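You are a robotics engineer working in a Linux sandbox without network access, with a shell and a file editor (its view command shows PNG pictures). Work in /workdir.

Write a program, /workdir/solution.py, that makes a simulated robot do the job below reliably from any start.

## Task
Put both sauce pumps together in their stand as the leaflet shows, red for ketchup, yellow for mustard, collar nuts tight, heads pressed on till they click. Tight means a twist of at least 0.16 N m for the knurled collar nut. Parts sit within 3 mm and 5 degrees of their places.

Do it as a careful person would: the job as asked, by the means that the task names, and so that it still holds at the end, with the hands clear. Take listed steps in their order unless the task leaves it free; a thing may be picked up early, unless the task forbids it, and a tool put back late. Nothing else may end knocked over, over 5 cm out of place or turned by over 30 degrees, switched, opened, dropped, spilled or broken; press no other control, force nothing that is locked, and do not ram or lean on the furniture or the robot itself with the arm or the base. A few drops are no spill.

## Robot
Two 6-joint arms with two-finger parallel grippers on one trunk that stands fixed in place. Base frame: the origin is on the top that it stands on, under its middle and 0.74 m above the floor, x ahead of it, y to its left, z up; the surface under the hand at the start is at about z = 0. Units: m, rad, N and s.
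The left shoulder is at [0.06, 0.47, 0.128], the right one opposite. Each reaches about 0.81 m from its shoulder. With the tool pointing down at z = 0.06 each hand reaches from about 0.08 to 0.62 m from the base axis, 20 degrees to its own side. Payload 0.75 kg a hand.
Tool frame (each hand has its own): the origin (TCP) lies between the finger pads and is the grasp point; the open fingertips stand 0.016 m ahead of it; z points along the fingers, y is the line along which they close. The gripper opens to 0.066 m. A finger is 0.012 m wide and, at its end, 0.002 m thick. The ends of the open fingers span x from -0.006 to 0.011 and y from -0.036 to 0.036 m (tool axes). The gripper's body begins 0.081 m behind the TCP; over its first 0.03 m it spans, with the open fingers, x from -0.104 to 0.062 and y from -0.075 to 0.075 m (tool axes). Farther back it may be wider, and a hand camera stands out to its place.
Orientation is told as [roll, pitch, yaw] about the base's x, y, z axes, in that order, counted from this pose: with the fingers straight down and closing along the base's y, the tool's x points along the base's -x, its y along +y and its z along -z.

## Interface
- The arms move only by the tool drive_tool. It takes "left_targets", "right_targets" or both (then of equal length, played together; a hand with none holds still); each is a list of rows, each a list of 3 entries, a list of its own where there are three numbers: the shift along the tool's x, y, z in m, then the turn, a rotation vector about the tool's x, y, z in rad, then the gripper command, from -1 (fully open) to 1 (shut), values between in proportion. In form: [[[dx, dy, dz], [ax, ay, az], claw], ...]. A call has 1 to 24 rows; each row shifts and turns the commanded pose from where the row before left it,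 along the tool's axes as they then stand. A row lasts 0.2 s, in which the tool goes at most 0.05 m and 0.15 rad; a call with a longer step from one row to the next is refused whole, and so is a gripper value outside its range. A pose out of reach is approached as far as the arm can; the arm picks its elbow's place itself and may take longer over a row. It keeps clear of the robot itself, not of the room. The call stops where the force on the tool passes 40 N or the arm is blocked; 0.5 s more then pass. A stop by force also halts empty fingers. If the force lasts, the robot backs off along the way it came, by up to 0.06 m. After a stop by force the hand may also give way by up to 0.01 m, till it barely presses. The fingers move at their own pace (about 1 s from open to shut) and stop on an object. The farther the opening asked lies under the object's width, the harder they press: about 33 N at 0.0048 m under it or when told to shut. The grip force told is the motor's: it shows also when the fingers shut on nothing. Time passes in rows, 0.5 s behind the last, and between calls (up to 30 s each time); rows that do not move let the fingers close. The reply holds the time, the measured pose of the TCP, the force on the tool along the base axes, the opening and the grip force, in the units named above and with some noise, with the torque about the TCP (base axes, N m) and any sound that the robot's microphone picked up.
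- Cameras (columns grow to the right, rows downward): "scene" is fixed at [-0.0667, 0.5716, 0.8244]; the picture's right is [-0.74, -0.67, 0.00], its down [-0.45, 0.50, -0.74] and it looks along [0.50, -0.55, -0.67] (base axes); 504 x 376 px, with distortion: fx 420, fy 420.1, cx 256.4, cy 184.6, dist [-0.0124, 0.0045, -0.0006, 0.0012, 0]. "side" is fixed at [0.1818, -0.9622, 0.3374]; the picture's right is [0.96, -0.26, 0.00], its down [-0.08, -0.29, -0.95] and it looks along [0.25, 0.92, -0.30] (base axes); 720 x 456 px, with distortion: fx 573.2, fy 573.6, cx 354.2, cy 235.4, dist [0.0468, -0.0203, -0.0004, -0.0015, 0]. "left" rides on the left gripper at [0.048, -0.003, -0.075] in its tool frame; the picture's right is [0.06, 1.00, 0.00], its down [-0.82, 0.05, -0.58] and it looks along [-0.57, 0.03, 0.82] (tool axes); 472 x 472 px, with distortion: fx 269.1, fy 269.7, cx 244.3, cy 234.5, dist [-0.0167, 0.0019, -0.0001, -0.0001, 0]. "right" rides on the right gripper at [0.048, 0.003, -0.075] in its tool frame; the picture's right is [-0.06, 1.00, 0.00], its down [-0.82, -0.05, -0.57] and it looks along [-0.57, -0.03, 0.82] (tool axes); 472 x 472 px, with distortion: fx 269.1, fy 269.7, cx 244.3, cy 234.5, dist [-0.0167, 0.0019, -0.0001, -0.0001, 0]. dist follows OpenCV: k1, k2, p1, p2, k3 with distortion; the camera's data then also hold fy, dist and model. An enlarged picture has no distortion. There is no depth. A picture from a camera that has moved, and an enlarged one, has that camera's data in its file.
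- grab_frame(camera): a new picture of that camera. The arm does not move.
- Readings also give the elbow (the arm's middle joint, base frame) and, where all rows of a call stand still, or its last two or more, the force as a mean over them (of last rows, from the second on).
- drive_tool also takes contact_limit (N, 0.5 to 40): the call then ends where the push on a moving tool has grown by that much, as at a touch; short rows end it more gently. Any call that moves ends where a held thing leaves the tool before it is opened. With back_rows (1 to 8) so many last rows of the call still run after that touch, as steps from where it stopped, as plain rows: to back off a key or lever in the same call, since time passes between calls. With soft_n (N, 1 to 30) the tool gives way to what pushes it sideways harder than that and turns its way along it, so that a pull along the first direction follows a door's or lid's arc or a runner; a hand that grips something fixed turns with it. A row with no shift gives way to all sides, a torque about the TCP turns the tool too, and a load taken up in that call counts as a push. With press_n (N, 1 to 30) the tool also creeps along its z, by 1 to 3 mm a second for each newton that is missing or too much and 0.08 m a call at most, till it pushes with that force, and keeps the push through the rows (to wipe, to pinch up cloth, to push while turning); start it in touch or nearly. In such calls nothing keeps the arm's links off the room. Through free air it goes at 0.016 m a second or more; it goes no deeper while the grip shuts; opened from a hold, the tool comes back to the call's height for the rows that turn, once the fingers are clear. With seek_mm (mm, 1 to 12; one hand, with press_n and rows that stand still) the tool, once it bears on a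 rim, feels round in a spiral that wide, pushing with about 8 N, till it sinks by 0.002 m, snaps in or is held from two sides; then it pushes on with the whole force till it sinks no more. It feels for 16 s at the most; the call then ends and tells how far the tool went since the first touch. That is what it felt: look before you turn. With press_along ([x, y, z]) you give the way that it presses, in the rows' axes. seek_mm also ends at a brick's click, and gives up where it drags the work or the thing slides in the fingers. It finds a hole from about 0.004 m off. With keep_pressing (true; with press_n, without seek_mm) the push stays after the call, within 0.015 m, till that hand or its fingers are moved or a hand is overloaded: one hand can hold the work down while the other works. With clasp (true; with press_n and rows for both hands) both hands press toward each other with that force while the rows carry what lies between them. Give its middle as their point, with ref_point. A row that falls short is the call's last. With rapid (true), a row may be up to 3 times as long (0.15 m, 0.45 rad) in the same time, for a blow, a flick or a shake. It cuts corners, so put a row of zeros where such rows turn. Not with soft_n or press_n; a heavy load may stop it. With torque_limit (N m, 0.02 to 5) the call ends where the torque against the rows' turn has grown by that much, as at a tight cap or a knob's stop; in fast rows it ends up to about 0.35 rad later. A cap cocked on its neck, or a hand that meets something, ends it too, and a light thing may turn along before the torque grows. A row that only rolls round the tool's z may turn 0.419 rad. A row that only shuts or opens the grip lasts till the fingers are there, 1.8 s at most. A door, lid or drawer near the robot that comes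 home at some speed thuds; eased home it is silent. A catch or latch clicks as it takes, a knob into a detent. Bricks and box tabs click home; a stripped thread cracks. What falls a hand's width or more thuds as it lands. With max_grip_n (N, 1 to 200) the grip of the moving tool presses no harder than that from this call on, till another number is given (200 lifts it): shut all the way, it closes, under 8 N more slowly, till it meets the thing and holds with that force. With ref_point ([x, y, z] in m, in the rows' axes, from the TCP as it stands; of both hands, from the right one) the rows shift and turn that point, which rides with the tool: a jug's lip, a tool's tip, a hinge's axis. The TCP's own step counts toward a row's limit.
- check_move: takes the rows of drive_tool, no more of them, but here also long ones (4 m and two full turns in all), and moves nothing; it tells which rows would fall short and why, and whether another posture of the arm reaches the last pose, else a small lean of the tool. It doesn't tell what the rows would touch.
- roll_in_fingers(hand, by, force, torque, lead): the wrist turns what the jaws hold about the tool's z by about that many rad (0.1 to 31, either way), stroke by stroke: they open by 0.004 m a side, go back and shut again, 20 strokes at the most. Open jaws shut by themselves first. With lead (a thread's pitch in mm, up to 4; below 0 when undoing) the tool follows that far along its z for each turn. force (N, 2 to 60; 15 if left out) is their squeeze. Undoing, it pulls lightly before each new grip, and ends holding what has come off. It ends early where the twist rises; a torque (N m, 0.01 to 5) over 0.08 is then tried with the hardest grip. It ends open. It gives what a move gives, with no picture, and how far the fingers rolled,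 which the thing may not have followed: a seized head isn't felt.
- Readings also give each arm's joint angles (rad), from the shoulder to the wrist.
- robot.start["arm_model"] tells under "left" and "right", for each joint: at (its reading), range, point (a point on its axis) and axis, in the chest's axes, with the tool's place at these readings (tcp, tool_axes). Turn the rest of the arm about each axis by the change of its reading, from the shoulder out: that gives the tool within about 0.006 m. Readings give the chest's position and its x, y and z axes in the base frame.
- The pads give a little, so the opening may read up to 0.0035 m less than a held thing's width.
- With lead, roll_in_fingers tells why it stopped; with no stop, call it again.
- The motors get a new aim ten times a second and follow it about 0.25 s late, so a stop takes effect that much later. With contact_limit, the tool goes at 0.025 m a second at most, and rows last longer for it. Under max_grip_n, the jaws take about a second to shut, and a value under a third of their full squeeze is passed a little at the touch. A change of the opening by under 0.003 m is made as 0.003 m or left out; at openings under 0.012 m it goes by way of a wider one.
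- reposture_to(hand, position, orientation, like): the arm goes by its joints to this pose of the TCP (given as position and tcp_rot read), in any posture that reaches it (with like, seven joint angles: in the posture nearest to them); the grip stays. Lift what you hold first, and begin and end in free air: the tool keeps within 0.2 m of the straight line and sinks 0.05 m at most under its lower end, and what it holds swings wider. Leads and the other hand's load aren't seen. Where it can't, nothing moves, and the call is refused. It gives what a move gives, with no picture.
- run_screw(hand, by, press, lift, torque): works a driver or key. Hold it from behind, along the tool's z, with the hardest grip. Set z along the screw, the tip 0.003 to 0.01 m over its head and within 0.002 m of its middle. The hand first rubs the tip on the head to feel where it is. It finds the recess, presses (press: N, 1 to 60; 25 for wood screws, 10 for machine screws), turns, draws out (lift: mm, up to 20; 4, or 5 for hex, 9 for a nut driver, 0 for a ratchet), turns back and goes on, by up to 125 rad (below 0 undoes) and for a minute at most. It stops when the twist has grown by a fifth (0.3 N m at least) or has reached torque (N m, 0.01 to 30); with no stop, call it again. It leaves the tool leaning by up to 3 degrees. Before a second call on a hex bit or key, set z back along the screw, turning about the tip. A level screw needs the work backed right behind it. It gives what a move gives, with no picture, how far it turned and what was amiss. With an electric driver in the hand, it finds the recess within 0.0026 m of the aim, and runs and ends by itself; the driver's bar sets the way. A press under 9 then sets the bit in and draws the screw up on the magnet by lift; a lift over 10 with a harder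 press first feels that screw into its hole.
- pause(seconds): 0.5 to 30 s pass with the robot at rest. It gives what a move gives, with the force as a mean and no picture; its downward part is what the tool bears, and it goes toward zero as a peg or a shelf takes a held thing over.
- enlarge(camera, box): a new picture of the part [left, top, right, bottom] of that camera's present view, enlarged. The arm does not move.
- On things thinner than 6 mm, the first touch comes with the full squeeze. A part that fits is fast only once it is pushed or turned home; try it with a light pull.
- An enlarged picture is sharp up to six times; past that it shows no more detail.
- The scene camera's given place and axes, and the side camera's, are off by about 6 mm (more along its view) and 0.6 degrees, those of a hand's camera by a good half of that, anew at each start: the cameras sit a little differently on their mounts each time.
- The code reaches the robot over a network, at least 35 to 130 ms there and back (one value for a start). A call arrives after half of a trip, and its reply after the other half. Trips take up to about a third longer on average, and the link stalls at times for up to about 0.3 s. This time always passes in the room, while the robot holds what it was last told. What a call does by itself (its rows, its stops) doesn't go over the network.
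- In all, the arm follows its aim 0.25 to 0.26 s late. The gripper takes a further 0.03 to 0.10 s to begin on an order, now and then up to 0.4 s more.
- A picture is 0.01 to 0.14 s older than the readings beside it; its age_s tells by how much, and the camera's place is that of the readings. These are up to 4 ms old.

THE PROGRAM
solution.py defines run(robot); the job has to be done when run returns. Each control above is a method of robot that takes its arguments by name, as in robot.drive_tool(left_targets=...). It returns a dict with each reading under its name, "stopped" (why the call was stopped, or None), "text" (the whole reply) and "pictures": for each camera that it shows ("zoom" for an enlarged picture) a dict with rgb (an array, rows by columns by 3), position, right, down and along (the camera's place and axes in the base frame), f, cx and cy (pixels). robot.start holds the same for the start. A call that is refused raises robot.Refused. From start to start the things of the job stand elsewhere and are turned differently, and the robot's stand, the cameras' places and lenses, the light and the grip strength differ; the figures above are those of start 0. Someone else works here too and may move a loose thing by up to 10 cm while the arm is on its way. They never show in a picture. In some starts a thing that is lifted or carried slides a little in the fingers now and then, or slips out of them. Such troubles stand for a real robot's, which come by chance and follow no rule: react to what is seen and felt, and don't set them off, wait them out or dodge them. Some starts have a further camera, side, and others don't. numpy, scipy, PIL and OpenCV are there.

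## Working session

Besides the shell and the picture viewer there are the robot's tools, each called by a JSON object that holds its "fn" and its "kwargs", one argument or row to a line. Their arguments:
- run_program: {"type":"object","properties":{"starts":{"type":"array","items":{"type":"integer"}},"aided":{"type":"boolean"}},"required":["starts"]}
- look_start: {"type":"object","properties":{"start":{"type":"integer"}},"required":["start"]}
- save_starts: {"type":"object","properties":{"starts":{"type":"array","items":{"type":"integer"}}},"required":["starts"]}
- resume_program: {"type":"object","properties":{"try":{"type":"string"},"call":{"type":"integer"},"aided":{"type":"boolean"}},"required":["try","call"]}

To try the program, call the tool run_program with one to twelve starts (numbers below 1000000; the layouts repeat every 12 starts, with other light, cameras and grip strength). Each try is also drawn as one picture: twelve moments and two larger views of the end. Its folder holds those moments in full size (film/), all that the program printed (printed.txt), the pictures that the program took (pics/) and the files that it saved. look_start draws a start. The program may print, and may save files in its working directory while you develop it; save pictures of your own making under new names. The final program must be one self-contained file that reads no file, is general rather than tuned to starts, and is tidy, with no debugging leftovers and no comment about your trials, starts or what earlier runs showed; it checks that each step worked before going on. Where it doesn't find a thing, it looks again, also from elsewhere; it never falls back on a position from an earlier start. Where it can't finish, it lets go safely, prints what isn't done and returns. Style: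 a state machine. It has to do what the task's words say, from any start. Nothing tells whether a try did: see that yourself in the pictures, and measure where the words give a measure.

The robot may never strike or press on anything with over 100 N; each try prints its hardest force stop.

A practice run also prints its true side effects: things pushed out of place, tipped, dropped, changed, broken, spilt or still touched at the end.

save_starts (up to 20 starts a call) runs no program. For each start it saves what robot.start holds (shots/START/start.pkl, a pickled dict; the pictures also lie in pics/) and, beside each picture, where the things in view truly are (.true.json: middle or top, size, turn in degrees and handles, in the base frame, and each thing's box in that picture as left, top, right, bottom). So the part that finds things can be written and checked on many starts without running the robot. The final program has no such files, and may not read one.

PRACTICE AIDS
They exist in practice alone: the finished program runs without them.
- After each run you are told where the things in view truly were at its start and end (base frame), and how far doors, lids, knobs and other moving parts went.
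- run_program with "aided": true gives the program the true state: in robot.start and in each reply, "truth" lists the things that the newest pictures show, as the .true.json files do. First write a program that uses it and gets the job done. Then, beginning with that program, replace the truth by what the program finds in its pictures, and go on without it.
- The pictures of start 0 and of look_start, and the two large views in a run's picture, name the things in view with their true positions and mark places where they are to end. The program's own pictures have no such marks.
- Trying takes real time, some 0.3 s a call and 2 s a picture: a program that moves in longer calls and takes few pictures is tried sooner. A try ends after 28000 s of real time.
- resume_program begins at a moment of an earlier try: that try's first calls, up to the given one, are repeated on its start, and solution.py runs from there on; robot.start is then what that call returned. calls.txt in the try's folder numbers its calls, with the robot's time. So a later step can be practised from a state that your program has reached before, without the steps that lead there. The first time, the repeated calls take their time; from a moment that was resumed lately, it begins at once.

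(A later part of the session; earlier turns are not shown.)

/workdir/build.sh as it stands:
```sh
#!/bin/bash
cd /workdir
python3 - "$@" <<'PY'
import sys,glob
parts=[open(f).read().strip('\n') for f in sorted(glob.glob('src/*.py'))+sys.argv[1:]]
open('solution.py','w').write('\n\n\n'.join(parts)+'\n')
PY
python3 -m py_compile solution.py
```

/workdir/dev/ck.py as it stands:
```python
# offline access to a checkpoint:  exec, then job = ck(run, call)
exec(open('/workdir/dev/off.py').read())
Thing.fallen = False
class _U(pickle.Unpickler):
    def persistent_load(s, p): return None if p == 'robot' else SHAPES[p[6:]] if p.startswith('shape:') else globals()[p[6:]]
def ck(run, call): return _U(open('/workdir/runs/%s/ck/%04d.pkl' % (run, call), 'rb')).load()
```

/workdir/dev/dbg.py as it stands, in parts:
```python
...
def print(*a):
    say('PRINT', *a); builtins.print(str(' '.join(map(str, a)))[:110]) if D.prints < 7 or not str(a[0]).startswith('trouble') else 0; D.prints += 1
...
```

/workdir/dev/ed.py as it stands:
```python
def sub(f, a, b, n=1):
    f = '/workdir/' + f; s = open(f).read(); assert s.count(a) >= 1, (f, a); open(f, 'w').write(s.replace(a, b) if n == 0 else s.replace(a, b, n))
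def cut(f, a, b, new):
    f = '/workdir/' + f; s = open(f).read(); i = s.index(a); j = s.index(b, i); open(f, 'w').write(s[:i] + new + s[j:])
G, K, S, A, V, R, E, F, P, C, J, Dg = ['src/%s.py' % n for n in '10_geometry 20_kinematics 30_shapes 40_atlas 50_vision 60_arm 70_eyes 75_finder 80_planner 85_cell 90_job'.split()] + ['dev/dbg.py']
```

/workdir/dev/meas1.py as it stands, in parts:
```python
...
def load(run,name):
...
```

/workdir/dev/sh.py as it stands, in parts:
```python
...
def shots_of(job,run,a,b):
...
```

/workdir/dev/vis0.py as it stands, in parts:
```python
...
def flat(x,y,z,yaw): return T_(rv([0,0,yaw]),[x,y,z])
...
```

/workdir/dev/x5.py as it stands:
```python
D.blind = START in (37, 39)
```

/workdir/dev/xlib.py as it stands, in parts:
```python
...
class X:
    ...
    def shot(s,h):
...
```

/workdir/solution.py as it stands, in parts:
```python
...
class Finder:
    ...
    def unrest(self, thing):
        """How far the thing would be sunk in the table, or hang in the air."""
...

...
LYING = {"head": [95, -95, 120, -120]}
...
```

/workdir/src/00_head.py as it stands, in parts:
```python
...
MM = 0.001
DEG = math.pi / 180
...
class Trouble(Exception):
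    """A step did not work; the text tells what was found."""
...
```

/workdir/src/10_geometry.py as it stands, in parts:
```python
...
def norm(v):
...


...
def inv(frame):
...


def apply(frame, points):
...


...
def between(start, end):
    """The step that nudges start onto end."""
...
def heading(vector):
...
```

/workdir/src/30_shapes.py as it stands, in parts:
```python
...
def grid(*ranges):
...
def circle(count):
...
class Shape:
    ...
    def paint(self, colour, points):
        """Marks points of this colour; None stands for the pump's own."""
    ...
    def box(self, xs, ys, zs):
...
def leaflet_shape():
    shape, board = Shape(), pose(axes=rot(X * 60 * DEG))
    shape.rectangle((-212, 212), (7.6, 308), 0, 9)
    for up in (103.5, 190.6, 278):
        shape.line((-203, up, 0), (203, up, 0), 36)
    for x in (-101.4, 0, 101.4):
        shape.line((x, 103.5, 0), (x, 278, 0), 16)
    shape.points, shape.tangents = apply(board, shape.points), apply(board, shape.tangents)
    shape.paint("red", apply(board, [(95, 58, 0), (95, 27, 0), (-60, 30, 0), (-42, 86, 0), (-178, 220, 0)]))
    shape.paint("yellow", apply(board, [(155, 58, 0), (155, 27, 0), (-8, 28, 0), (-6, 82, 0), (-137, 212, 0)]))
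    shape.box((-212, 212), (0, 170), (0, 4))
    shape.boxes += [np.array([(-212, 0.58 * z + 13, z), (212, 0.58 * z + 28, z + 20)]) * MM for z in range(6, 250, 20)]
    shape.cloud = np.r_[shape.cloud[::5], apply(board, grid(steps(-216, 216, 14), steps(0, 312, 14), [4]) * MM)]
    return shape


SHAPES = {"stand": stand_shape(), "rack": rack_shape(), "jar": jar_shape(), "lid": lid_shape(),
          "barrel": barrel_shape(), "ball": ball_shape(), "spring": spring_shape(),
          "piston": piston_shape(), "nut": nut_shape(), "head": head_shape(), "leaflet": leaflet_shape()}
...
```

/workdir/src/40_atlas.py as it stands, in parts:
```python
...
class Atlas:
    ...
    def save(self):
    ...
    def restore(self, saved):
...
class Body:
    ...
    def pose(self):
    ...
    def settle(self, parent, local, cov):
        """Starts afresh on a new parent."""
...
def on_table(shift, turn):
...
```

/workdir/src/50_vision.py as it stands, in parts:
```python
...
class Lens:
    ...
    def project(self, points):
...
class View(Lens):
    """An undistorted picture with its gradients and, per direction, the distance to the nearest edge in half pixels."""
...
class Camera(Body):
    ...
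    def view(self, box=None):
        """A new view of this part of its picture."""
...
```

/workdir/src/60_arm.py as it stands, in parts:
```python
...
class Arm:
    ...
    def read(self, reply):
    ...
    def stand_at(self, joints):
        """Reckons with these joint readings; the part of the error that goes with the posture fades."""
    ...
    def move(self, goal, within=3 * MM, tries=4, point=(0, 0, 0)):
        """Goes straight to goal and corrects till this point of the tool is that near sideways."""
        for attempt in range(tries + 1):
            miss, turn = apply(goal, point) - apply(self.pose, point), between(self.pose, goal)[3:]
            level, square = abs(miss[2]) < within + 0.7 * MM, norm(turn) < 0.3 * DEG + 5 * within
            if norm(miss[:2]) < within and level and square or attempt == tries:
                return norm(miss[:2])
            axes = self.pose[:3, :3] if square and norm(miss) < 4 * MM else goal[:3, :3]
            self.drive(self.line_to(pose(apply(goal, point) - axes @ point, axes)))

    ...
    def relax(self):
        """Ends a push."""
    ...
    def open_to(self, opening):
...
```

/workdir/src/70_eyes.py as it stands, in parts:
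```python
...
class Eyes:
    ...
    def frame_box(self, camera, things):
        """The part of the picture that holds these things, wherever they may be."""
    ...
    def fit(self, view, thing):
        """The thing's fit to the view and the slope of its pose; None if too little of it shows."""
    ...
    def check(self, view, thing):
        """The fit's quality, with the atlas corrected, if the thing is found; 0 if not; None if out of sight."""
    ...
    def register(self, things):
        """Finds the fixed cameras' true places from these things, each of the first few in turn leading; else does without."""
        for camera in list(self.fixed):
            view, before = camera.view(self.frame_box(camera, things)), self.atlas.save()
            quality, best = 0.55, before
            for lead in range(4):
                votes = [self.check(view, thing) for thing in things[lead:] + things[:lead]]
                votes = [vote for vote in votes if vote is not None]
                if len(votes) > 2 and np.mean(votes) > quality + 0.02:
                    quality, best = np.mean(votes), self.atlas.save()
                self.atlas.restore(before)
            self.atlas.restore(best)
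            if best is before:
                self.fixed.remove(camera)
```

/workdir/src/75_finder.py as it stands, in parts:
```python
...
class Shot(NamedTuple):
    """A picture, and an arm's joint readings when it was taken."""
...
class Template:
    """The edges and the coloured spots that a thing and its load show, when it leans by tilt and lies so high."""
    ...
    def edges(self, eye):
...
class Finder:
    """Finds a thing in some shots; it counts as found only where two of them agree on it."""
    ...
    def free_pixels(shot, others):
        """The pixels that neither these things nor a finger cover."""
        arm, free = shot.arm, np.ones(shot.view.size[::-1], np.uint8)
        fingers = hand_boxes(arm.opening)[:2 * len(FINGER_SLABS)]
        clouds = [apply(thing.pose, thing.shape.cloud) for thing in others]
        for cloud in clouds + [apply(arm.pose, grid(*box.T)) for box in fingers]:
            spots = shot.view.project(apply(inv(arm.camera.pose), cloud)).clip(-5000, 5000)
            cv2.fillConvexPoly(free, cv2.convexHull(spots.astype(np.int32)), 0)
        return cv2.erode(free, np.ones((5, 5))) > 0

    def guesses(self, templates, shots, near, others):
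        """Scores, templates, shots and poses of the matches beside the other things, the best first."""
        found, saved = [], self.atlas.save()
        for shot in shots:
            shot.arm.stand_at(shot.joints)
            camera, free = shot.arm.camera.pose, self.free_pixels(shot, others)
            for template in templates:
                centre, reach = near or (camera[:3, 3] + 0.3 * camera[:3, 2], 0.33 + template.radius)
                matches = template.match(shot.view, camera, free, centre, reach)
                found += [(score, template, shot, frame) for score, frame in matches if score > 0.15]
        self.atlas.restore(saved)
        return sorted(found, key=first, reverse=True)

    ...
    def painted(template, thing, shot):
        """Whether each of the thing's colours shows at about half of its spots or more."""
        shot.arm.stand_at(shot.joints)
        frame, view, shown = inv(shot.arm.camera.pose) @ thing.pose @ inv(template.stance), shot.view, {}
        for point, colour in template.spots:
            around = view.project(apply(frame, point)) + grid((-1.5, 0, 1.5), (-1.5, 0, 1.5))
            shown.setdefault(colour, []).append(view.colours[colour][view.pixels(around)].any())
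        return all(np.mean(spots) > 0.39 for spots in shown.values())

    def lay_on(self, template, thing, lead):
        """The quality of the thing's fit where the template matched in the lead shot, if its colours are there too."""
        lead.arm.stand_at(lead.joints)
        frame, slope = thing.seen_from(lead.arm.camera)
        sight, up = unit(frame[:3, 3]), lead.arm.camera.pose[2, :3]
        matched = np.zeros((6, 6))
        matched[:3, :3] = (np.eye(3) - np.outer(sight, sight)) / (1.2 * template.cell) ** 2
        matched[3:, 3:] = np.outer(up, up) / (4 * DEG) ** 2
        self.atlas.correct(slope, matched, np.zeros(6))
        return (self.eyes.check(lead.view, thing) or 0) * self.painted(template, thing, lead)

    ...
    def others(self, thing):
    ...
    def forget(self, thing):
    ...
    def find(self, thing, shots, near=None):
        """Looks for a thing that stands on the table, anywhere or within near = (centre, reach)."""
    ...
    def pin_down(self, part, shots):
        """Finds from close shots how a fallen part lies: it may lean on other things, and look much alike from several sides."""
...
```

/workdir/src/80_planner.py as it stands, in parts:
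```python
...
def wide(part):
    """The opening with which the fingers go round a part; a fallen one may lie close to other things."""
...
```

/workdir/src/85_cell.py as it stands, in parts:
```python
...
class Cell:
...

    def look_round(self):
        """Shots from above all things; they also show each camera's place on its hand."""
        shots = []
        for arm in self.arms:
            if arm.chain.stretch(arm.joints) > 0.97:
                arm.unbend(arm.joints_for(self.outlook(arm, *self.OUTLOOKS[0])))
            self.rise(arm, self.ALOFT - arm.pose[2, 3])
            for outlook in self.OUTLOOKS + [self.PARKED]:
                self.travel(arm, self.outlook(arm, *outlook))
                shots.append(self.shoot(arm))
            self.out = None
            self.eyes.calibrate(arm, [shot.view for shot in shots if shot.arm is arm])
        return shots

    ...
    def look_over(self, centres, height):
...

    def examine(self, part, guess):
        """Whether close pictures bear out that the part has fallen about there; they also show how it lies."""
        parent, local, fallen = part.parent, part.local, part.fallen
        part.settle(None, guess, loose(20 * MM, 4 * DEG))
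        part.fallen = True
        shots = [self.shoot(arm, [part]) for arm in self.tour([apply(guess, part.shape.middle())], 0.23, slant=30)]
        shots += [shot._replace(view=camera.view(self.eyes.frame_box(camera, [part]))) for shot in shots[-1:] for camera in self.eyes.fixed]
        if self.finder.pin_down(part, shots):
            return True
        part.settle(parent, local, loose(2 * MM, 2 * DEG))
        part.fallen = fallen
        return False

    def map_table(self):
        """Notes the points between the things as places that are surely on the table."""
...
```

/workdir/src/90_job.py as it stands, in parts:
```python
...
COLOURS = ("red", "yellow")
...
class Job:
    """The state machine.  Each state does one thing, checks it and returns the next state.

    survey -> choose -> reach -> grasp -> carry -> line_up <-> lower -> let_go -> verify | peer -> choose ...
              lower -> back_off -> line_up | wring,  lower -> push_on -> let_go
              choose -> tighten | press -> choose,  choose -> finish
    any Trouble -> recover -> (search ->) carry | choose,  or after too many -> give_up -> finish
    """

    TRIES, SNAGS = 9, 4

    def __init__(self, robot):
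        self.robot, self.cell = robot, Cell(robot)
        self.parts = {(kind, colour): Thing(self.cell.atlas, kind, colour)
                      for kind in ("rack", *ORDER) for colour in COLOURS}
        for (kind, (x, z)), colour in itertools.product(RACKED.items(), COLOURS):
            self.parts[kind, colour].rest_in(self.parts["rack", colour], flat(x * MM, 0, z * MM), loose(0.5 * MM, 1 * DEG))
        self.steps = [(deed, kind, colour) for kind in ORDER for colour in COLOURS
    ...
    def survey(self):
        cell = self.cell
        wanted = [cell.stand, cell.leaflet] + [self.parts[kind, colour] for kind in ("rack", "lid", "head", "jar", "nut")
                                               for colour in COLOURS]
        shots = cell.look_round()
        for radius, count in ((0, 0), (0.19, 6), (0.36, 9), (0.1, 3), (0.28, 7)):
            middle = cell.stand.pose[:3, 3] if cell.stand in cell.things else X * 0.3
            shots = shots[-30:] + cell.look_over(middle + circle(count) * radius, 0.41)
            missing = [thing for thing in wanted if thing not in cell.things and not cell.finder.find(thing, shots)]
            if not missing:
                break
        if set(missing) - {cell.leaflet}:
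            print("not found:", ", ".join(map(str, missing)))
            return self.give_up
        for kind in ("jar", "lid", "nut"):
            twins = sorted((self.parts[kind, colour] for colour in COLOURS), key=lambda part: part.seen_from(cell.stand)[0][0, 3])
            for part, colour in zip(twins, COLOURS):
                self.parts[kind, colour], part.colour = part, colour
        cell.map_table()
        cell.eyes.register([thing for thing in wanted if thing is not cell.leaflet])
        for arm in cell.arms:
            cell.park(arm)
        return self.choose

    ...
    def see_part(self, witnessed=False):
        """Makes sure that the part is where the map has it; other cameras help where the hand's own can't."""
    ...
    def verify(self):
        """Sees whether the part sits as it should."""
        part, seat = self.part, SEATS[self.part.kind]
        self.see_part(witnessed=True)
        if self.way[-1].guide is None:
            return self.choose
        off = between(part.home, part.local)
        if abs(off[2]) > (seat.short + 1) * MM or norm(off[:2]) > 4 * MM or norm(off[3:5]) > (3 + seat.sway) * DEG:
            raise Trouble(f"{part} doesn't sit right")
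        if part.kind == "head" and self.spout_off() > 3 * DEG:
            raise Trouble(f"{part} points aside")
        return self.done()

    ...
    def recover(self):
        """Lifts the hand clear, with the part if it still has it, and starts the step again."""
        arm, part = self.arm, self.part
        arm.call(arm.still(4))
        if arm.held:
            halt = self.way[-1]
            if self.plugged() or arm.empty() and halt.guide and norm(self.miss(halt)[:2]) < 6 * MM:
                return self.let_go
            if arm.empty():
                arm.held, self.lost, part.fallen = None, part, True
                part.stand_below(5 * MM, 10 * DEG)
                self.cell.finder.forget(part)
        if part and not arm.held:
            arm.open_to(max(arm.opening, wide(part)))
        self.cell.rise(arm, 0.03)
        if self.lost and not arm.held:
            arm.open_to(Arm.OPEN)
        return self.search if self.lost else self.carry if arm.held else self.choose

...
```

View /tmp/m.png

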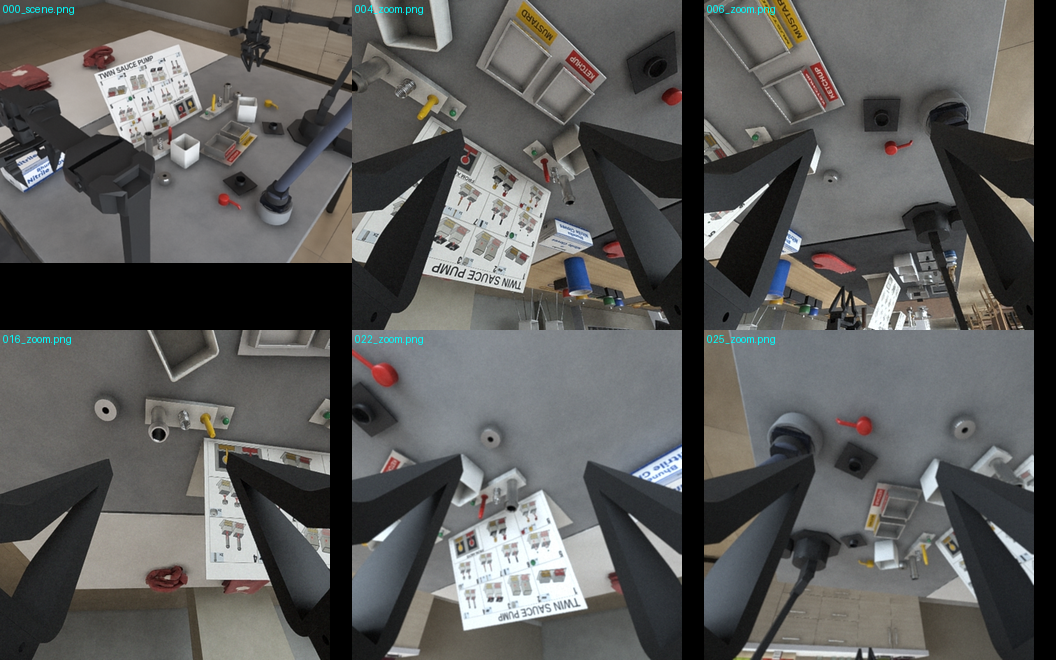

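```bash
cd /workdir && cat > dev/m9.py <<'E'
# m9.py RUN... -> how the leaflet is found in the survey's first round
exec(open('/workdir/dev/sh.py').read())
import glob,os
for run in sys.argv[1:]:
    c=int(os.path.basename(sorted(glob.glob(f'/workdir/runs/{run}/ck/*.pkl'))[0])[:4]); job=ck(run,c); cell=job.cell; f=cell.finder; L=cell.leaflet
    shots=[s for s in shots_of(job,run,1,min(c,56)) if s.view.camera.parent][:14]; f.forget(L)
    g=f.guesses([Template(L)],shots,None,f.others(L)); out=[]
    for sc,t,lead,fr in g[:6]:
        sv=cell.atlas.save(); cell.things.append(L); L.settle(None,fr,on_table(.1,30*DEG)); pa=Finder.painted; Finder.painted=staticmethod(lambda *a:True)
        q=f.lay_on(t,L,lead); Finder.painted=staticmethod(pa); p=pa(t,L,lead); vs=[]
        for s in shots:
            if s is not lead:
                s.arm.stand_at(s.joints); ft=cell.eyes.fit(s.view,L)[0]
                if ft: vs.append('%d:%.2f'%(len(ft.points),ft.quality)); cell.eyes.check(s.view,L)
        print(run[-2:],'score %.2f c%d'%(sc,lead.view.n),fr[:2,3]*1e3,'%.0f'%(heading(fr[:3,0])/DEG),'q %.2f'%q,p,L.pose[:2,3]*1e3,' '.join(vs)); f.forget(L); cell.atlas.restore(sv)
E
python3 dev/m9.py 039_start43 038_start41 2>&1 | cut -c1-200; sed -n 60,181p src/50_vision.py
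```

```text
43 score 0.26 c30 [636.4 680.6] 58 q 0.00 False [636.4 680.6] 316:0.27 97:0.13 81:0.44
43 score 0.24 c30 [605.1 753.6] 65 q 0.00 False [605.1 753.6] 314:0.34 87:0.04 55:0.25
43 score 0.24 c13 [1116.4 -425.7] 17 q 0.00 False [1181.3 -412.3] 33:0.20 22:0.00 81:0.20 16:0.62
43 score 0.21 c13 [1095.6 -331.9] 27 q 0.00 False [1095.6 -331.9] 34:0.19 80:0.19
43 score 0.19 c30 [532.1 764.1] -82 q 0.00 False [532.4 762.3] 23:0.54 295:0.30 85:0.44 24:0.51
43 score 0.18 c5 [558.4 527.3] 72 q 0.00 False [558.4 527.3] 149:0.02 217:0.12
41 score 0.27 c30 [589.6 731.4] 72 q 0.00 False [589.6 731.4] 316:0.31 192:0.16 85:0.51
41 score 0.22 c28 [1117.7  161.9] 24 q 0.00 False [1117.7  161.9] 316:0.25 195:0.41 29:0.19
41 score 0.21 c28 [1107.2   57.7] -10 q 0.00 False [1107.2   57.7] 271:0.12 196:0.27 50:0.34 156:0.26
41 score 0.21 c30 [662.6 689.7] 58 q 0.00 False [716.9 714.9] 316:0.33 185:0.09 44:0.62
41 score 0.21 c30 [610.5 804.4] -144 q 0.00 False [610.5 804.4] 19:0.00 84:0.21 30:0.10 53:0.02
41 score 0.21 c5 [554.7 518.4] 69 q 0.00 False [554.7 518.4] 227:0.11 56:0.22 195:0.22
        self.gradients = [np.clip(g * scale, -32000, 32000).astype(np.int16) for g in (gx, gy)]
        edges = cv2.Canny(*self.gradients, 100, 180, L2gradient=True) > 0
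        turn = np.arctan2(2 * xy, xx - yy) / 2 * BINS / math.pi
        blanks = [(~edges | (abs(wrap(turn - k, BINS)) > 0.95)).astype(np.uint8) for k in range(BINS)]
        self.distance = np.array([cv2.convertScaleAbs(cv2.distanceTransform(blank, cv2.DIST_L2, 3), alpha=2) for blank in blanks])
        red, green, blue = smooth.transpose(2, 0, 1) + 4
        table = np.median(smooth[:self.size[1] // 3].sum(2))
        self.colours = {"red": (red > 1.6 * green) & (red > 1.6 * blue),
                        "yellow": (green > 1.9 * blue) & (red > green) & (red < 1.6 * green),
                        "green": (green > 1.25 * red) & (green > 1.1 * blue),
                        "dark": smooth.sum(2) < 0.75 * table,
                        "streaked": cv2.dilate(edges.astype(np.uint8), np.ones((9, 9))) > 0}

    def pixels(self, spots):
        return tuple(np.clip(np.rint(spots[..., i]).astype(np.intp), 0, self.size[i] - 1) for i in (1, 0))

    def nearness(self, spots, bins, reach):
        """1 on an edge of the right direction, falling to 0 beyond reach pixels."""
        y, x = self.pixels(spots)
        return np.exp(-0.5 * np.square(np.minimum(self.distance[bins, y, x].astype(np.float32) / (2 * reach), 9)))

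    def crossings(self, spots, normals, reach):
        """How far along each normal the likeliest edge lies, and how clear it is (0 to 1)."""
        offsets = np.arange(-reach - 0.5, reach + 0.6, 0.5)
        places = (spots[:, None] + offsets[:, None] * normals[:, None]).astype(np.float32)
        gx, gy = (cv2.remap(g, places, None, cv2.INTER_LINEAR) / self.FAINT for g in self.gradients)
        nx, ny = normals[:, None, :1], normals[:, None, 1:]
        profile = np.linalg.norm(gx * nx + gy * ny, axis=2) - np.linalg.norm(gx * ny - gy * nx, axis=2)
        middle = profile[:, 1:-1]
        peaks = (middle >= profile[:, :-2]) & (middle > profile[:, 2:]) & (middle > 1)
        merit = peaks * np.sqrt(np.clip(middle, 0, 8)) * np.exp(-0.5 * (offsets[1:-1] / (0.6 * reach)) ** 2)
        rows, best = np.arange(len(spots)), merit.argmax(1) + 1
        before, peak, after = (profile[rows, best + k] for k in (-1, 0, 1))
        found = merit.max(1) > 0
        offset = offsets[best] + 0.25 * (before - after) / np.minimum(before - 2 * peak + after, -1e-9)
        return np.where(found, offset, 0), found * np.clip(peak / 2.5, 0, 1)


class Camera(Body):
    """A camera on an arm's hand, or in the room."""

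    ON_HAND = spread(3.5 * MM, 3.5 * MM, 5.5 * MM, 0.5 * DEG, 0.5 * DEG, 0.5 * DEG)
    IN_ROOM = loose(8 * MM, 0.6 * DEG)
    CLEAR_SPOT = 0.5, 0.25  # the middle of what the fingers leave of a hand camera's picture

    def __init__(self, robot, atlas, name, arm=None):
        picture = robot.start["pictures"][name]
        self.robot, self.name, self.lens, self.mount = robot, name, Lens(picture), picture_pose(picture)
        if arm:
            self.mount = inv(arm.chain.forward(arm.joints)) @ self.mount
        super().__init__(atlas, arm, self.mount, self.ON_HAND if arm else self.IN_ROOM)

    def view(self, box=None):
        """A new view of this part of its picture."""
        box = [0, 0, *self.lens.size] if box is None else box
        picture = self.robot.enlarge(camera=self.name, box=[int(edge) for edge in box])["pictures"]["zoom"]
        if self.parent:
            self.parent.place(self.parent.joints, picture_pose(picture) @ inv(self.mount))
        return View(picture, self)


class Fit:
    """The step, likely under cov, that lays a thing's visible edges best onto a view's edges."""

    SCATTER = 1.2
    FLOOR = spread(0.1 * MM, 0.1 * MM, 0.2 * MM, 0.15 * DEG, 0.15 * DEG, 0.1 * DEG)
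    SIZE_ERROR = 0.15 * MM

    def __init__(self, view, frame, cov, points, tangents):
        self.view, self.frame, self.points, self.tangents = view, frame, points, tangents
        farther = np.r_[apply(frame, points.mean(0)), 0, 0, 0] * self.SIZE_ERROR / norm(points.std(0))
        floor = self.FLOOR + np.outer(farther, farther) + sliding(0.3 * frame[2, 3] / view.focal, 0)
        self.cov = cov + floor
        self.prior = np.linalg.inv(self.cov)
        _, self.quality, self.step, information, pull = max(map(self.refine, self.search()), key=lambda fit: fit[0])
        soften = np.linalg.inv(np.eye(6) + information @ floor)
        self.information, self.pull = soften @ information, soften @ pull
        self.surprise = math.sqrt(self.step @ self.prior @ self.step)

    def search(self):
        """A few different good steps, found by annealing a cloud of guesses."""
        thin = slice(None, None, 1 + len(self.points) // 160)
        spots, normals, slopes = self.view.trace(self.frame, self.points[thin], self.tangents[thin])
        across, bins = np.einsum("ni,nij->nj", normals, slopes), direction_bin(normals)
        stiffness = across.T @ across / len(across)
        self.blur = math.sqrt(np.trace(stiffness @ self.cov))
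        reach = max(1.5, 0.4 * self.blur)
        random = np.random.default_rng(0)
        guesses = random.standard_normal((2000 if reach > 3 else 500, 6)) @ np.linalg.cholesky(self.cov).T * 1.3
        guesses[0] = 0
        while True:
            moved = spots + (guesses @ slopes.reshape(-1, 6).T).reshape(len(guesses), -1, 2)
            merit = self.view.nearness(moved, bins, reach).mean(1) - 0.004 * ((guesses @ self.prior) * guesses).sum(1)
            ranked = guesses[np.argsort(-merit)[:300]]
            last, reach = reach < 1.3, max(1.2, 0.7 * reach)
            kept = self.distinct(ranked, stiffness, 1.5 if last else 0.7 * reach, 3 if last else 24)
            if last:
                return kept
            jitter = np.linalg.cholesky(np.linalg.inv(2 * self.prior + 3 * stiffness / reach ** 2))
            guesses = np.r_[kept, np.repeat(kept, 30, 0) + random.standard_normal((30 * len(kept), 6)) @ jitter.T]

    @staticmethod
    def distinct(ranked, stiffness, apart, count):
        kept = []
        while len(ranked) and len(kept) < count:
            kept.append(ranked[0])
            gaps = ranked - ranked[0]
            ranked = ranked[((gaps @ stiffness) * gaps).sum(1) > apart ** 2]
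        return np.array(kept)

    def refine(self, step):
        """Robust least squares from this step: merit, quality, step, information and pull."""
        for reach in (4, 3, 3, 2, 2, 2):
            spots, normals, slopes = self.view.trace(nudge(self.frame, step), self.points, self.tangents)
            across = np.einsum("ni,nij->nj", normals, slopes)
            offsets, clear = self.view.crossings(spots, normals, reach)
            weights = clear / (1 + (offsets / (0.4 * reach)) ** 2) / self.SCATTER ** 2
            information = across.T @ (across * weights[:, None])
            pull = across.T @ (weights * (offsets + across @ step))
            step = np.linalg.solve(information + self.prior, pull)
        quality = float(np.mean(np.minimum(2 * clear, 1) * np.exp(-0.5 * (offsets / 1.2) ** 2)))
        return quality - 0.004 * step @ self.prior @ step, quality, step, information, pull
```

```bash
cd /workdir && python3 - <<'E'
exec(open('dev/ed.py').read())
sub(F, "spots = shot.view.project(apply(inv(arm.camera.pose), cloud))", "spots = shot.view.project(apply(inv(shot.view.camera.pose), cloud))")
sub(F, "camera, free = shot.arm.camera.pose, self.free_pixels(shot, others)", "camera, free = shot.view.camera.pose, self.free_pixels(shot, others)\n            ahead = apply(camera, Z * (0.3 if shot.view.camera.parent else 1.1))")
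sub(F, "near or (camera[:3, 3] + 0.3 * camera[:3, 2], 0.33", "near or (ahead, 0.33")
sub(F, "inv(shot.arm.camera.pose) @ thing.pose", "inv(shot.view.camera.pose) @ thing.pose")
sub(F, "lead.arm.camera", "lead.view.camera", 0)
sub(C, '''    def look_round(self):''', '''    def room_shots(self, things=()):
        arm = self.out or self.arms[0]
        return [Shot(arm, arm.joints, camera.view(self.eyes.frame_box(camera, things))) for camera in self.eyes.fixed]

    def look_round(self):''')
sub(C, '''        shots += [shot._replace(view=camera.view(self.eyes.frame_box(camera, [part]))) for shot in shots[-1:] for camera in self.eyes.fixed]
        if self.finder.pin_down(part, shots):''', '''        if shots and self.finder.pin_down(part, shots + self.room_shots([part])):''')
sub(C, '''    def examine(self, part, guess):''', '''    def find_all(self, things, shots):
        """Looks for the things in these shots, then from more and more places; gives those that it doesn't find."""
        for radius, count in ((0, 0), (0.19, 6), (0.36, 9), (0.1, 3), (0.28, 7)):
            middle = self.stand.pose[:3, 3] if self.stand in self.things else X * 0.3
            shots[:] = shots[-30:] + self.look_over(middle + circle(count) * radius, 0.41)
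            things = [thing for thing in things if thing not in self.things and not self.finder.find(thing, shots)]
            if not things:
                break
        return things

    def examine(self, part, guess):''')
cut(J, "        cell = self.cell\n        wanted", "        for kind in (\"jar\", \"lid\", \"nut\"):", '''        """Maps all parts, and then the leaflet, which the arms must keep clear of."""
        cell = self.cell
        wanted = [cell.stand] + [self.parts[kind, colour] for kind in ("rack", "lid", "head", "jar", "nut") for colour in COLOURS]
        shots = cell.look_round()
        missing = cell.find_all(wanted, shots)
        if missing:
            print("not found:", ", ".join(map(str, missing)))
            return self.give_up
''')
sub(J, '''        cell.map_table()
        cell.eyes.register([thing for thing in wanted if thing is not cell.leaflet])
''', '''        cell.eyes.register(wanted)
        cell.find_all([cell.leaflet], shots + cell.room_shots())
        cell.map_table()
''')
# blocked moves
sub(R, '''        """Goes straight to goal and corrects till this point of the tool is that near sideways."""
        for attempt in range(tries + 1):
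            miss, turn = apply(goal, point) - apply(self.pose, point), between(self.pose, goal)[3:]
''', '''        """Goes straight to goal and corrects till this point of the tool is that near sideways, unless it bears on something."""
        slip = self.slip
        for attempt in range(tries + 1):
            miss, turn = apply(goal, point) - apply(self.pose, point), between(self.pose, goal)[3:]
            if attempt and miss[2] < -4 * MM and self.reply[self.side + "_force"][2] > 12 and not self.held:
                self.slip = slip
                self.relax()
                raise Trouble(f"the {self.side} hand meets something")
''')
sub(R, "                return norm(miss[:2])\n", "                return\n")
sub(J, '''        self.see_part(witnessed=True)
        if self.way[-1].guide is None:
            return self.choose
''', '''        if not (part.fallen and self.cell.examine(part, part.pose)):
            self.see_part(witnessed=True)
        if self.way[-1].guide is None:
            self.troubles += 1
            return self.choose if self.troubles <= self.TRIES else self.give_up
''')
sub(J, "TRIES, SNAGS = 9, 4", "TRIES, SNAGS = 12, 4")
sub(J, '''            arm.open_to(max(arm.opening, wide(part)))
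''', '''            arm.open_to(max(arm.opening, wide(part)))
            self.lost = self.lost or (part if part.fallen else None)
''')
E
grep -n "= arm.move\|\.move(.*) *[<>]" src/*.py; ./build.sh; cat > dev/m9.py <<'E'
# m9.py RUN... -> is the leaflet found in the survey's first round, with the fixed cameras' start pictures?
exec(open('/workdir/dev/sh.py').read())
import glob,os
for run in sys.argv[1:]:
    c=int(os.path.basename(sorted(glob.glob(f'/workdir/runs/{run}/ck/*.pkl'))[0])[:4]); job=ck(run,c); cell=job.cell; f=cell.finder; L=cell.leaflet; was=L.pose
    shots=[s for s in shots_of(job,run,1,min(c,56)) if s.view.camera.parent][:14]; f.forget(L); b=[k.pose for k in cell.eyes.fixed]
    shots+=[Shot(cell.arms[0],cell.arms[0].joints,View(load(f'/workdir/runs/{run}/pics/000_{k.name}.png'),k)) for k in cell.eyes.fixed]
    g=f.guesses([Template(L)],shots,None,f.others(L))
    print(run[-2:],f.find(L,shots),L.pose[:2,3]*1e3,'was',was[:2,3]*1e3,[(round(s,2),x.view.camera.name) for s,_,x,_ in g[:3]],'cam moved',[round(norm(between(p,k.pose)[:3])*1e3,1) for p,k in zip(b,cell.eyes.fixed)],flush=True)
E
python3 dev/m9.py 039_start4{1,2,3,4,5,6} & python3 dev/m9.py 036_start{35,36,37,38,39,40}; wait
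```

```text
41 True [ 561.5 -133.6] was [ 561.2 -132.8] [(0.28, 'left'), (0.22, 'left'), (0.22, 'left')] cam moved [3.0, 3.8]
35 True [ 597.2 -176.4] was [ 596.7 -179.6] [(0.26, 'left'), (0.21, 'left'), (0.19, 'left')] cam moved [0.6, 2.6]
42 True [ 533.1 -284.9] was [ 533.5 -283.7] [(0.27, 'left'), (0.26, 'right'), (0.25, 'scene')] cam moved [5.7, 3.1]
36 True [ 564.1 -275.7] was [ 563.8 -274.7] [(0.27, 'left'), (0.25, 'left'), (0.23, 'right')] cam moved [3.8, 3.8]
43 False [0. 0.] was [0. 0.] [(0.26, 'left'), (0.24, 'left'), (0.24, 'right')] cam moved [0.0, 0.0]
37 True [ 582.3 -152.7] was [ 582.8 -153. ] [(0.26, 'left'), (0.21, 'left'), (0.21, 'left')] cam moved [4.2]
44 True [ 560.1 -226.7] was [ 560.1 -226.2] [(0.27, 'left'), (0.24, 'right'), (0.22, 'left')] cam moved [1.9, 1.6]
38 True [524.1 -75.8] was [524.1 -75.6] [(0.26, 'left'), (0.22, 'left'), (0.22, 'right')] cam moved [3.3, 1.2]
45 True [ 523.1 -183.2] was [ 524.  -183.8] [(0.28, 'left'), (0.26, 'side'), (0.25, 'left')] cam moved [2.9, 1.3]
39 False [312.3 -59.5] was [312.3 -59.5] [(0.26, 'left'), (0.23, 'left'), (0.23, 'right')] cam moved [0.0]
46 True [ 559.1 -137.7] was [ 559.5 -136.9] [(0.26, 'left'), (0.22, 'left'), (0.21, 'left')] cam moved [3.2, 2.0]
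40 True [ 541.7 -161.3] was [ 543.8 -162.2] [(0.26, 'left'), (0.23, 'left'), (0.23, 'right')] cam moved [2.1, 1.4]
```

```bash
cd /workdir && python3 - <<'E'
exec(open('dev/ed.py').read())
sub(V, '''        self.colours = {"red"''', '''        streaked = cv2.dilate(edges.astype(np.uint8), np.ones((9, 9))) > 0
        self.colours = {"red"''')
sub(V, '''"streaked": cv2.dilate(edges.astype(np.uint8), np.ones((9, 9))) > 0}''', '''"streaked": streaked,
                        "printed": streaked & (cv2.dilate(smooth.sum(2), np.ones((5, 5))) > 1.4 * table)}''')
sub(S, '''    shape.box((-212, 212), (0, 170), (0, 4))''', '''    shape.paint("printed", apply(board, grid((-195, -65, 65, 195), (25, 110, 190, 285), [0])))
    shape.box((-212, 212), (0, 170), (0, 4))''')
sub(J, '''        cell.eyes.register(wanted)
        cell.find_all([cell.leaflet], shots + cell.room_shots())
''', '''        cell.find_all([cell.leaflet], shots + cell.room_shots())
        cell.eyes.register(wanted)
''')
sub(E, '''            view, before = camera.view(self.frame_box(camera, things)), self.atlas.save()
''', '''            camera.settle(None, camera.mount, camera.IN_ROOM)
            view, before = camera.view(self.frame_box(camera, things)), self.atlas.save()
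''')
E
./build.sh; python3 dev/m9.py 039_start4{1,2,3,4,5,6} & python3 dev/m9.py 036_start{35,36,37,38,39,40}; wait
```

```text
41 True [ 561.5 -133.7] was [ 561.2 -132.8] [(0.39, 'scene'), (0.38, 'left'), (0.36, 'scene')] cam moved [2.9, 3.7]
35 False [ 596.7 -179.6] was [ 596.7 -179.6] [(0.27, 'side'), (0.26, 'scene'), (0.26, 'scene')] cam moved [0.0, 0.0]
42 True [ 533.  -284.4] was [ 533.5 -283.7] [(0.39, 'side'), (0.39, 'left'), (0.38, 'scene')] cam moved [5.6, 4.3]
36 True [ 563.9 -275.7] was [ 563.8 -274.7] [(0.36, 'side'), (0.35, 'side'), (0.35, 'side')] cam moved [3.7, 3.8]
43 True [ 512.5 -101.2] was [0. 0.] [(0.38, 'scene'), (0.37, 'side'), (0.34, 'left')] cam moved [1.0, 4.6]
37 False [ 582.8 -153. ] was [ 582.8 -153. ] [(0.38, 'left'), (0.36, 'scene'), (0.36, 'scene')] cam moved [0.0]
44 True [ 560.1 -226.7] was [ 560.1 -226.2] [(0.4, 'scene'), (0.37, 'right'), (0.36, 'left')] cam moved [1.9, 1.6]
38 False [524.1 -75.6] was [524.1 -75.6] [(0.31, 'side'), (0.31, 'side'), (0.31, 'side')] cam moved [0.0, 0.0]
45 True [ 523.1 -183.3] was [ 524.  -183.8] [(0.38, 'scene'), (0.34, 'scene'), (0.34, 'side')] cam moved [2.9, 1.2]
39 False [312.3 -59.5] was [312.3 -59.5] [(0.32, 'right'), (0.32, 'right'), (0.3, 'left')] cam moved [0.0]
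46 True [ 559.1 -137.4] was [ 559.5 -136.9] [(0.39, 'scene'), (0.35, 'left'), (0.34, 'left')] cam moved [3.5, 1.7]
40 True [ 541.8 -160.7] was [ 543.8 -162.2] [(0.34, 'side'), (0.33, 'right'), (0.33, 'left')] cam moved [2.0, 1.6]
```

```bash
cd /workdir && cat > dev/m9.py <<'E'
# m9.py RUN... -> is the leaflet found in the survey's first round, with the fixed cameras' start pictures?
exec(open('/workdir/dev/sh.py').read())
import glob,os
allspots=list(SHAPES['leaflet'].spots)
for run in sys.argv[1:]:
    c=int(os.path.basename(sorted(glob.glob(f'/workdir/runs/{run}/ck/*.pkl'))[0])[:4]); job=ck(run,c); cell=job.cell; f=cell.finder; L=cell.leaflet; was=L.pose if run[-2:]!='43' else flat(.5125,-.101,0,-90*DEG)
    shots=[s for s in shots_of(job,run,1,min(c,56)) if s.view.camera.parent][:14]; f.forget(L)
    shots+=[Shot(cell.arms[0],cell.arms[0].joints,View(load(f'/workdir/runs/{run}/pics/000_{k.name}.png'),k)) for k in cell.eyes.fixed]; out=[]
    for v in (0,1):
        L.shape.spots=[s for s in allspots if v or s[1]!='printed']; near=(cell.stand.pose[:3,3],.42)
        g=f.guesses([Template(L)],shots,near,f.others(L)); sv=cell.atlas.save()
        out+=[f.find(L,shots,near),['%d%s%.2f'%(i,x.view.camera.name[:2],s) for i,(s,_,x,fr) in enumerate(g) if norm(fr[:2,3]-was[:2,3])<.04 and abs(between(fr,was)[5])<.25][:4]]; f.forget(L); cell.atlas.restore(sv)
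    print(run[-2:],*out,flush=True)
E
python3 dev/m9.py 039_start4{1,2,3,4,5,6} & python3 dev/m9.py 036_start{35,36,37,38,39,40}; wait
```

```text
41 True ['0ri0.16', '2sc0.15'] True ['0sc0.41', '1le0.37', '9ri0.32']
35 True ['0si0.18', '1ri0.15', '2ri0.15', '3ri0.15'] False ['1sc0.26']
42 True ['0ri0.26', '1si0.22', '2ri0.18', '3ri0.16'] True ['0si0.39', '1ri0.39', '2le0.39', '3sc0.38']
36 True ['0ri0.23', '1ri0.21'] True ['0si0.37', '3sc0.34', '5ri0.33', '11ri0.31']
43 False [] True ['0sc0.38', '1si0.37', '2le0.35']
37 True ['0ri0.19'] False ['0le0.37', '1sc0.36', '12ri0.28']
44 True ['0ri0.24', '1si0.19', '2ri0.16', '3ri0.16'] True ['0sc0.39', '1ri0.38', '2le0.37', '3si0.34']
38 True ['0le0.25', '1ri0.23', '2si0.17', '3ri0.15'] False ['7ri0.17']
45 True ['0si0.26', '1ri0.18', '3ri0.15'] True ['2si0.33']
39 True ['0ri0.24', '1ri0.16'] False ['18ri0.17']
46 True ['0ri0.17'] True ['0sc0.39', '1le0.34', '6si0.32', '10ri0.30']
40 True ['0ri0.25', '1si0.20'] True ['1ri0.34', '3si0.31', '4le0.31']
```

```bash
cd /workdir && cp bak/src_038/50_vision.py src/50_vision.py && python3 - <<'E'
exec(open('dev/ed.py').read())
sub(S, '''shape.paint("printed", apply(board, grid((-195, -65, 65, 195), (25, 110, 190, 285), [0])))''', '''shape.paint("streaked", apply(board, grid((-150, 150), (140, 230), [0])))''')
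sub('dev/m9.py', "printed", "streaked")
sub('dev/m9.py', "for v in (0,1)", "for v in (1,)")
sub(C, "def find_all(self, things, shots):", "def find_all(self, things, shots, near=None):")
sub(C, "not self.finder.find(thing, shots)]", "not self.finder.find(thing, shots, near)]")
sub(J, "shots + cell.room_shots())", "shots + cell.room_shots(), (cell.stand.pose[:3, 3], 0.42))")
E
./build.sh; python3 dev/m9.py 039_start4{1,2,3,4,5,6} 034_start{21,29,30} & python3 dev/m9.py 036_start{35,36,37,38,39,40} 034_start{31,32,34}; wait
```

```text
41 True ['0sc0.27', '3le0.24', '4ri0.23']
35 True ['0si0.29', '1le0.26', '2ri0.26']
42 True ['0ri0.34', '1si0.30', '2le0.27', '7sc0.22']
36 True ['0ri0.30', '1ri0.26', '2si0.25']
43 True ['0si0.25', '3sc0.23', '4le0.22']
37 True ['0ri0.26', '2le0.24']
44 True ['0ri0.32', '1le0.26', '2si0.26', '3sc0.24']
38 True ['0le0.34', '1si0.27', '3ri0.24', '6sc0.23']
45 True ['0si0.33', '2le0.25', '3ri0.25', '7sc0.23']
39 True ['0ri0.31', '8sc0.21']
46 True ['0ri0.26', '2sc0.24', '5le0.22']
40 True ['0ri0.33', '1si0.28', '3sc0.26', '7le0.24']
21 True ['0si0.29', '4le0.23', '8ri0.21']
31 True ['3sc0.24', '4le0.23']
29 True ['0sc0.27', '1si0.25', '4le0.24', '5ri0.23']
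32 True ['0ri0.34', '2sc0.24', '3le0.24', '10ri0.21']
30 True ['0ri0.33', '1sc0.24', '3ri0.22', '8le0.20']
34 True ['0ri0.28', '1le0.28', '2si0.26', '7sc0.21']
```

```bash
cd /workdir && python3 dev/dry.py 3 2>&1 | tail -3 | cut -c1-200; echo "D.blind = START in (48, 51)" > dev/x5.py; ./build.sh dev/dbg.py dev/x5.py; python3 -m pyflakes solution.py 2>/dev/null | head; rm -rf bak/src_040; cp -r src bak/src_040
```

```text
both pumps are put together
3 cpu 73 rows 1759 rjar:L0 yjar:R0 rlid:L0 ylid:R0 rbar:L0 ybar:R0 rbal:L0 ybal:R0 rspr:L0 yspr:R0 rpis:L0 ypis:R0 rnut:L0 (L0) ynut:R0 (R0) rhea:L0 yhea:R0
   witnesses {'si+ri': 44, 'si+le': 41, 'si+sc': 2, 'le+si': 3} [array([-0.5, -0.2,  1.5,  0.4,  2.1, -2.2]), array([-0.5, -0.2,  1.5,  0.4,  2.1, -2.2])]
```

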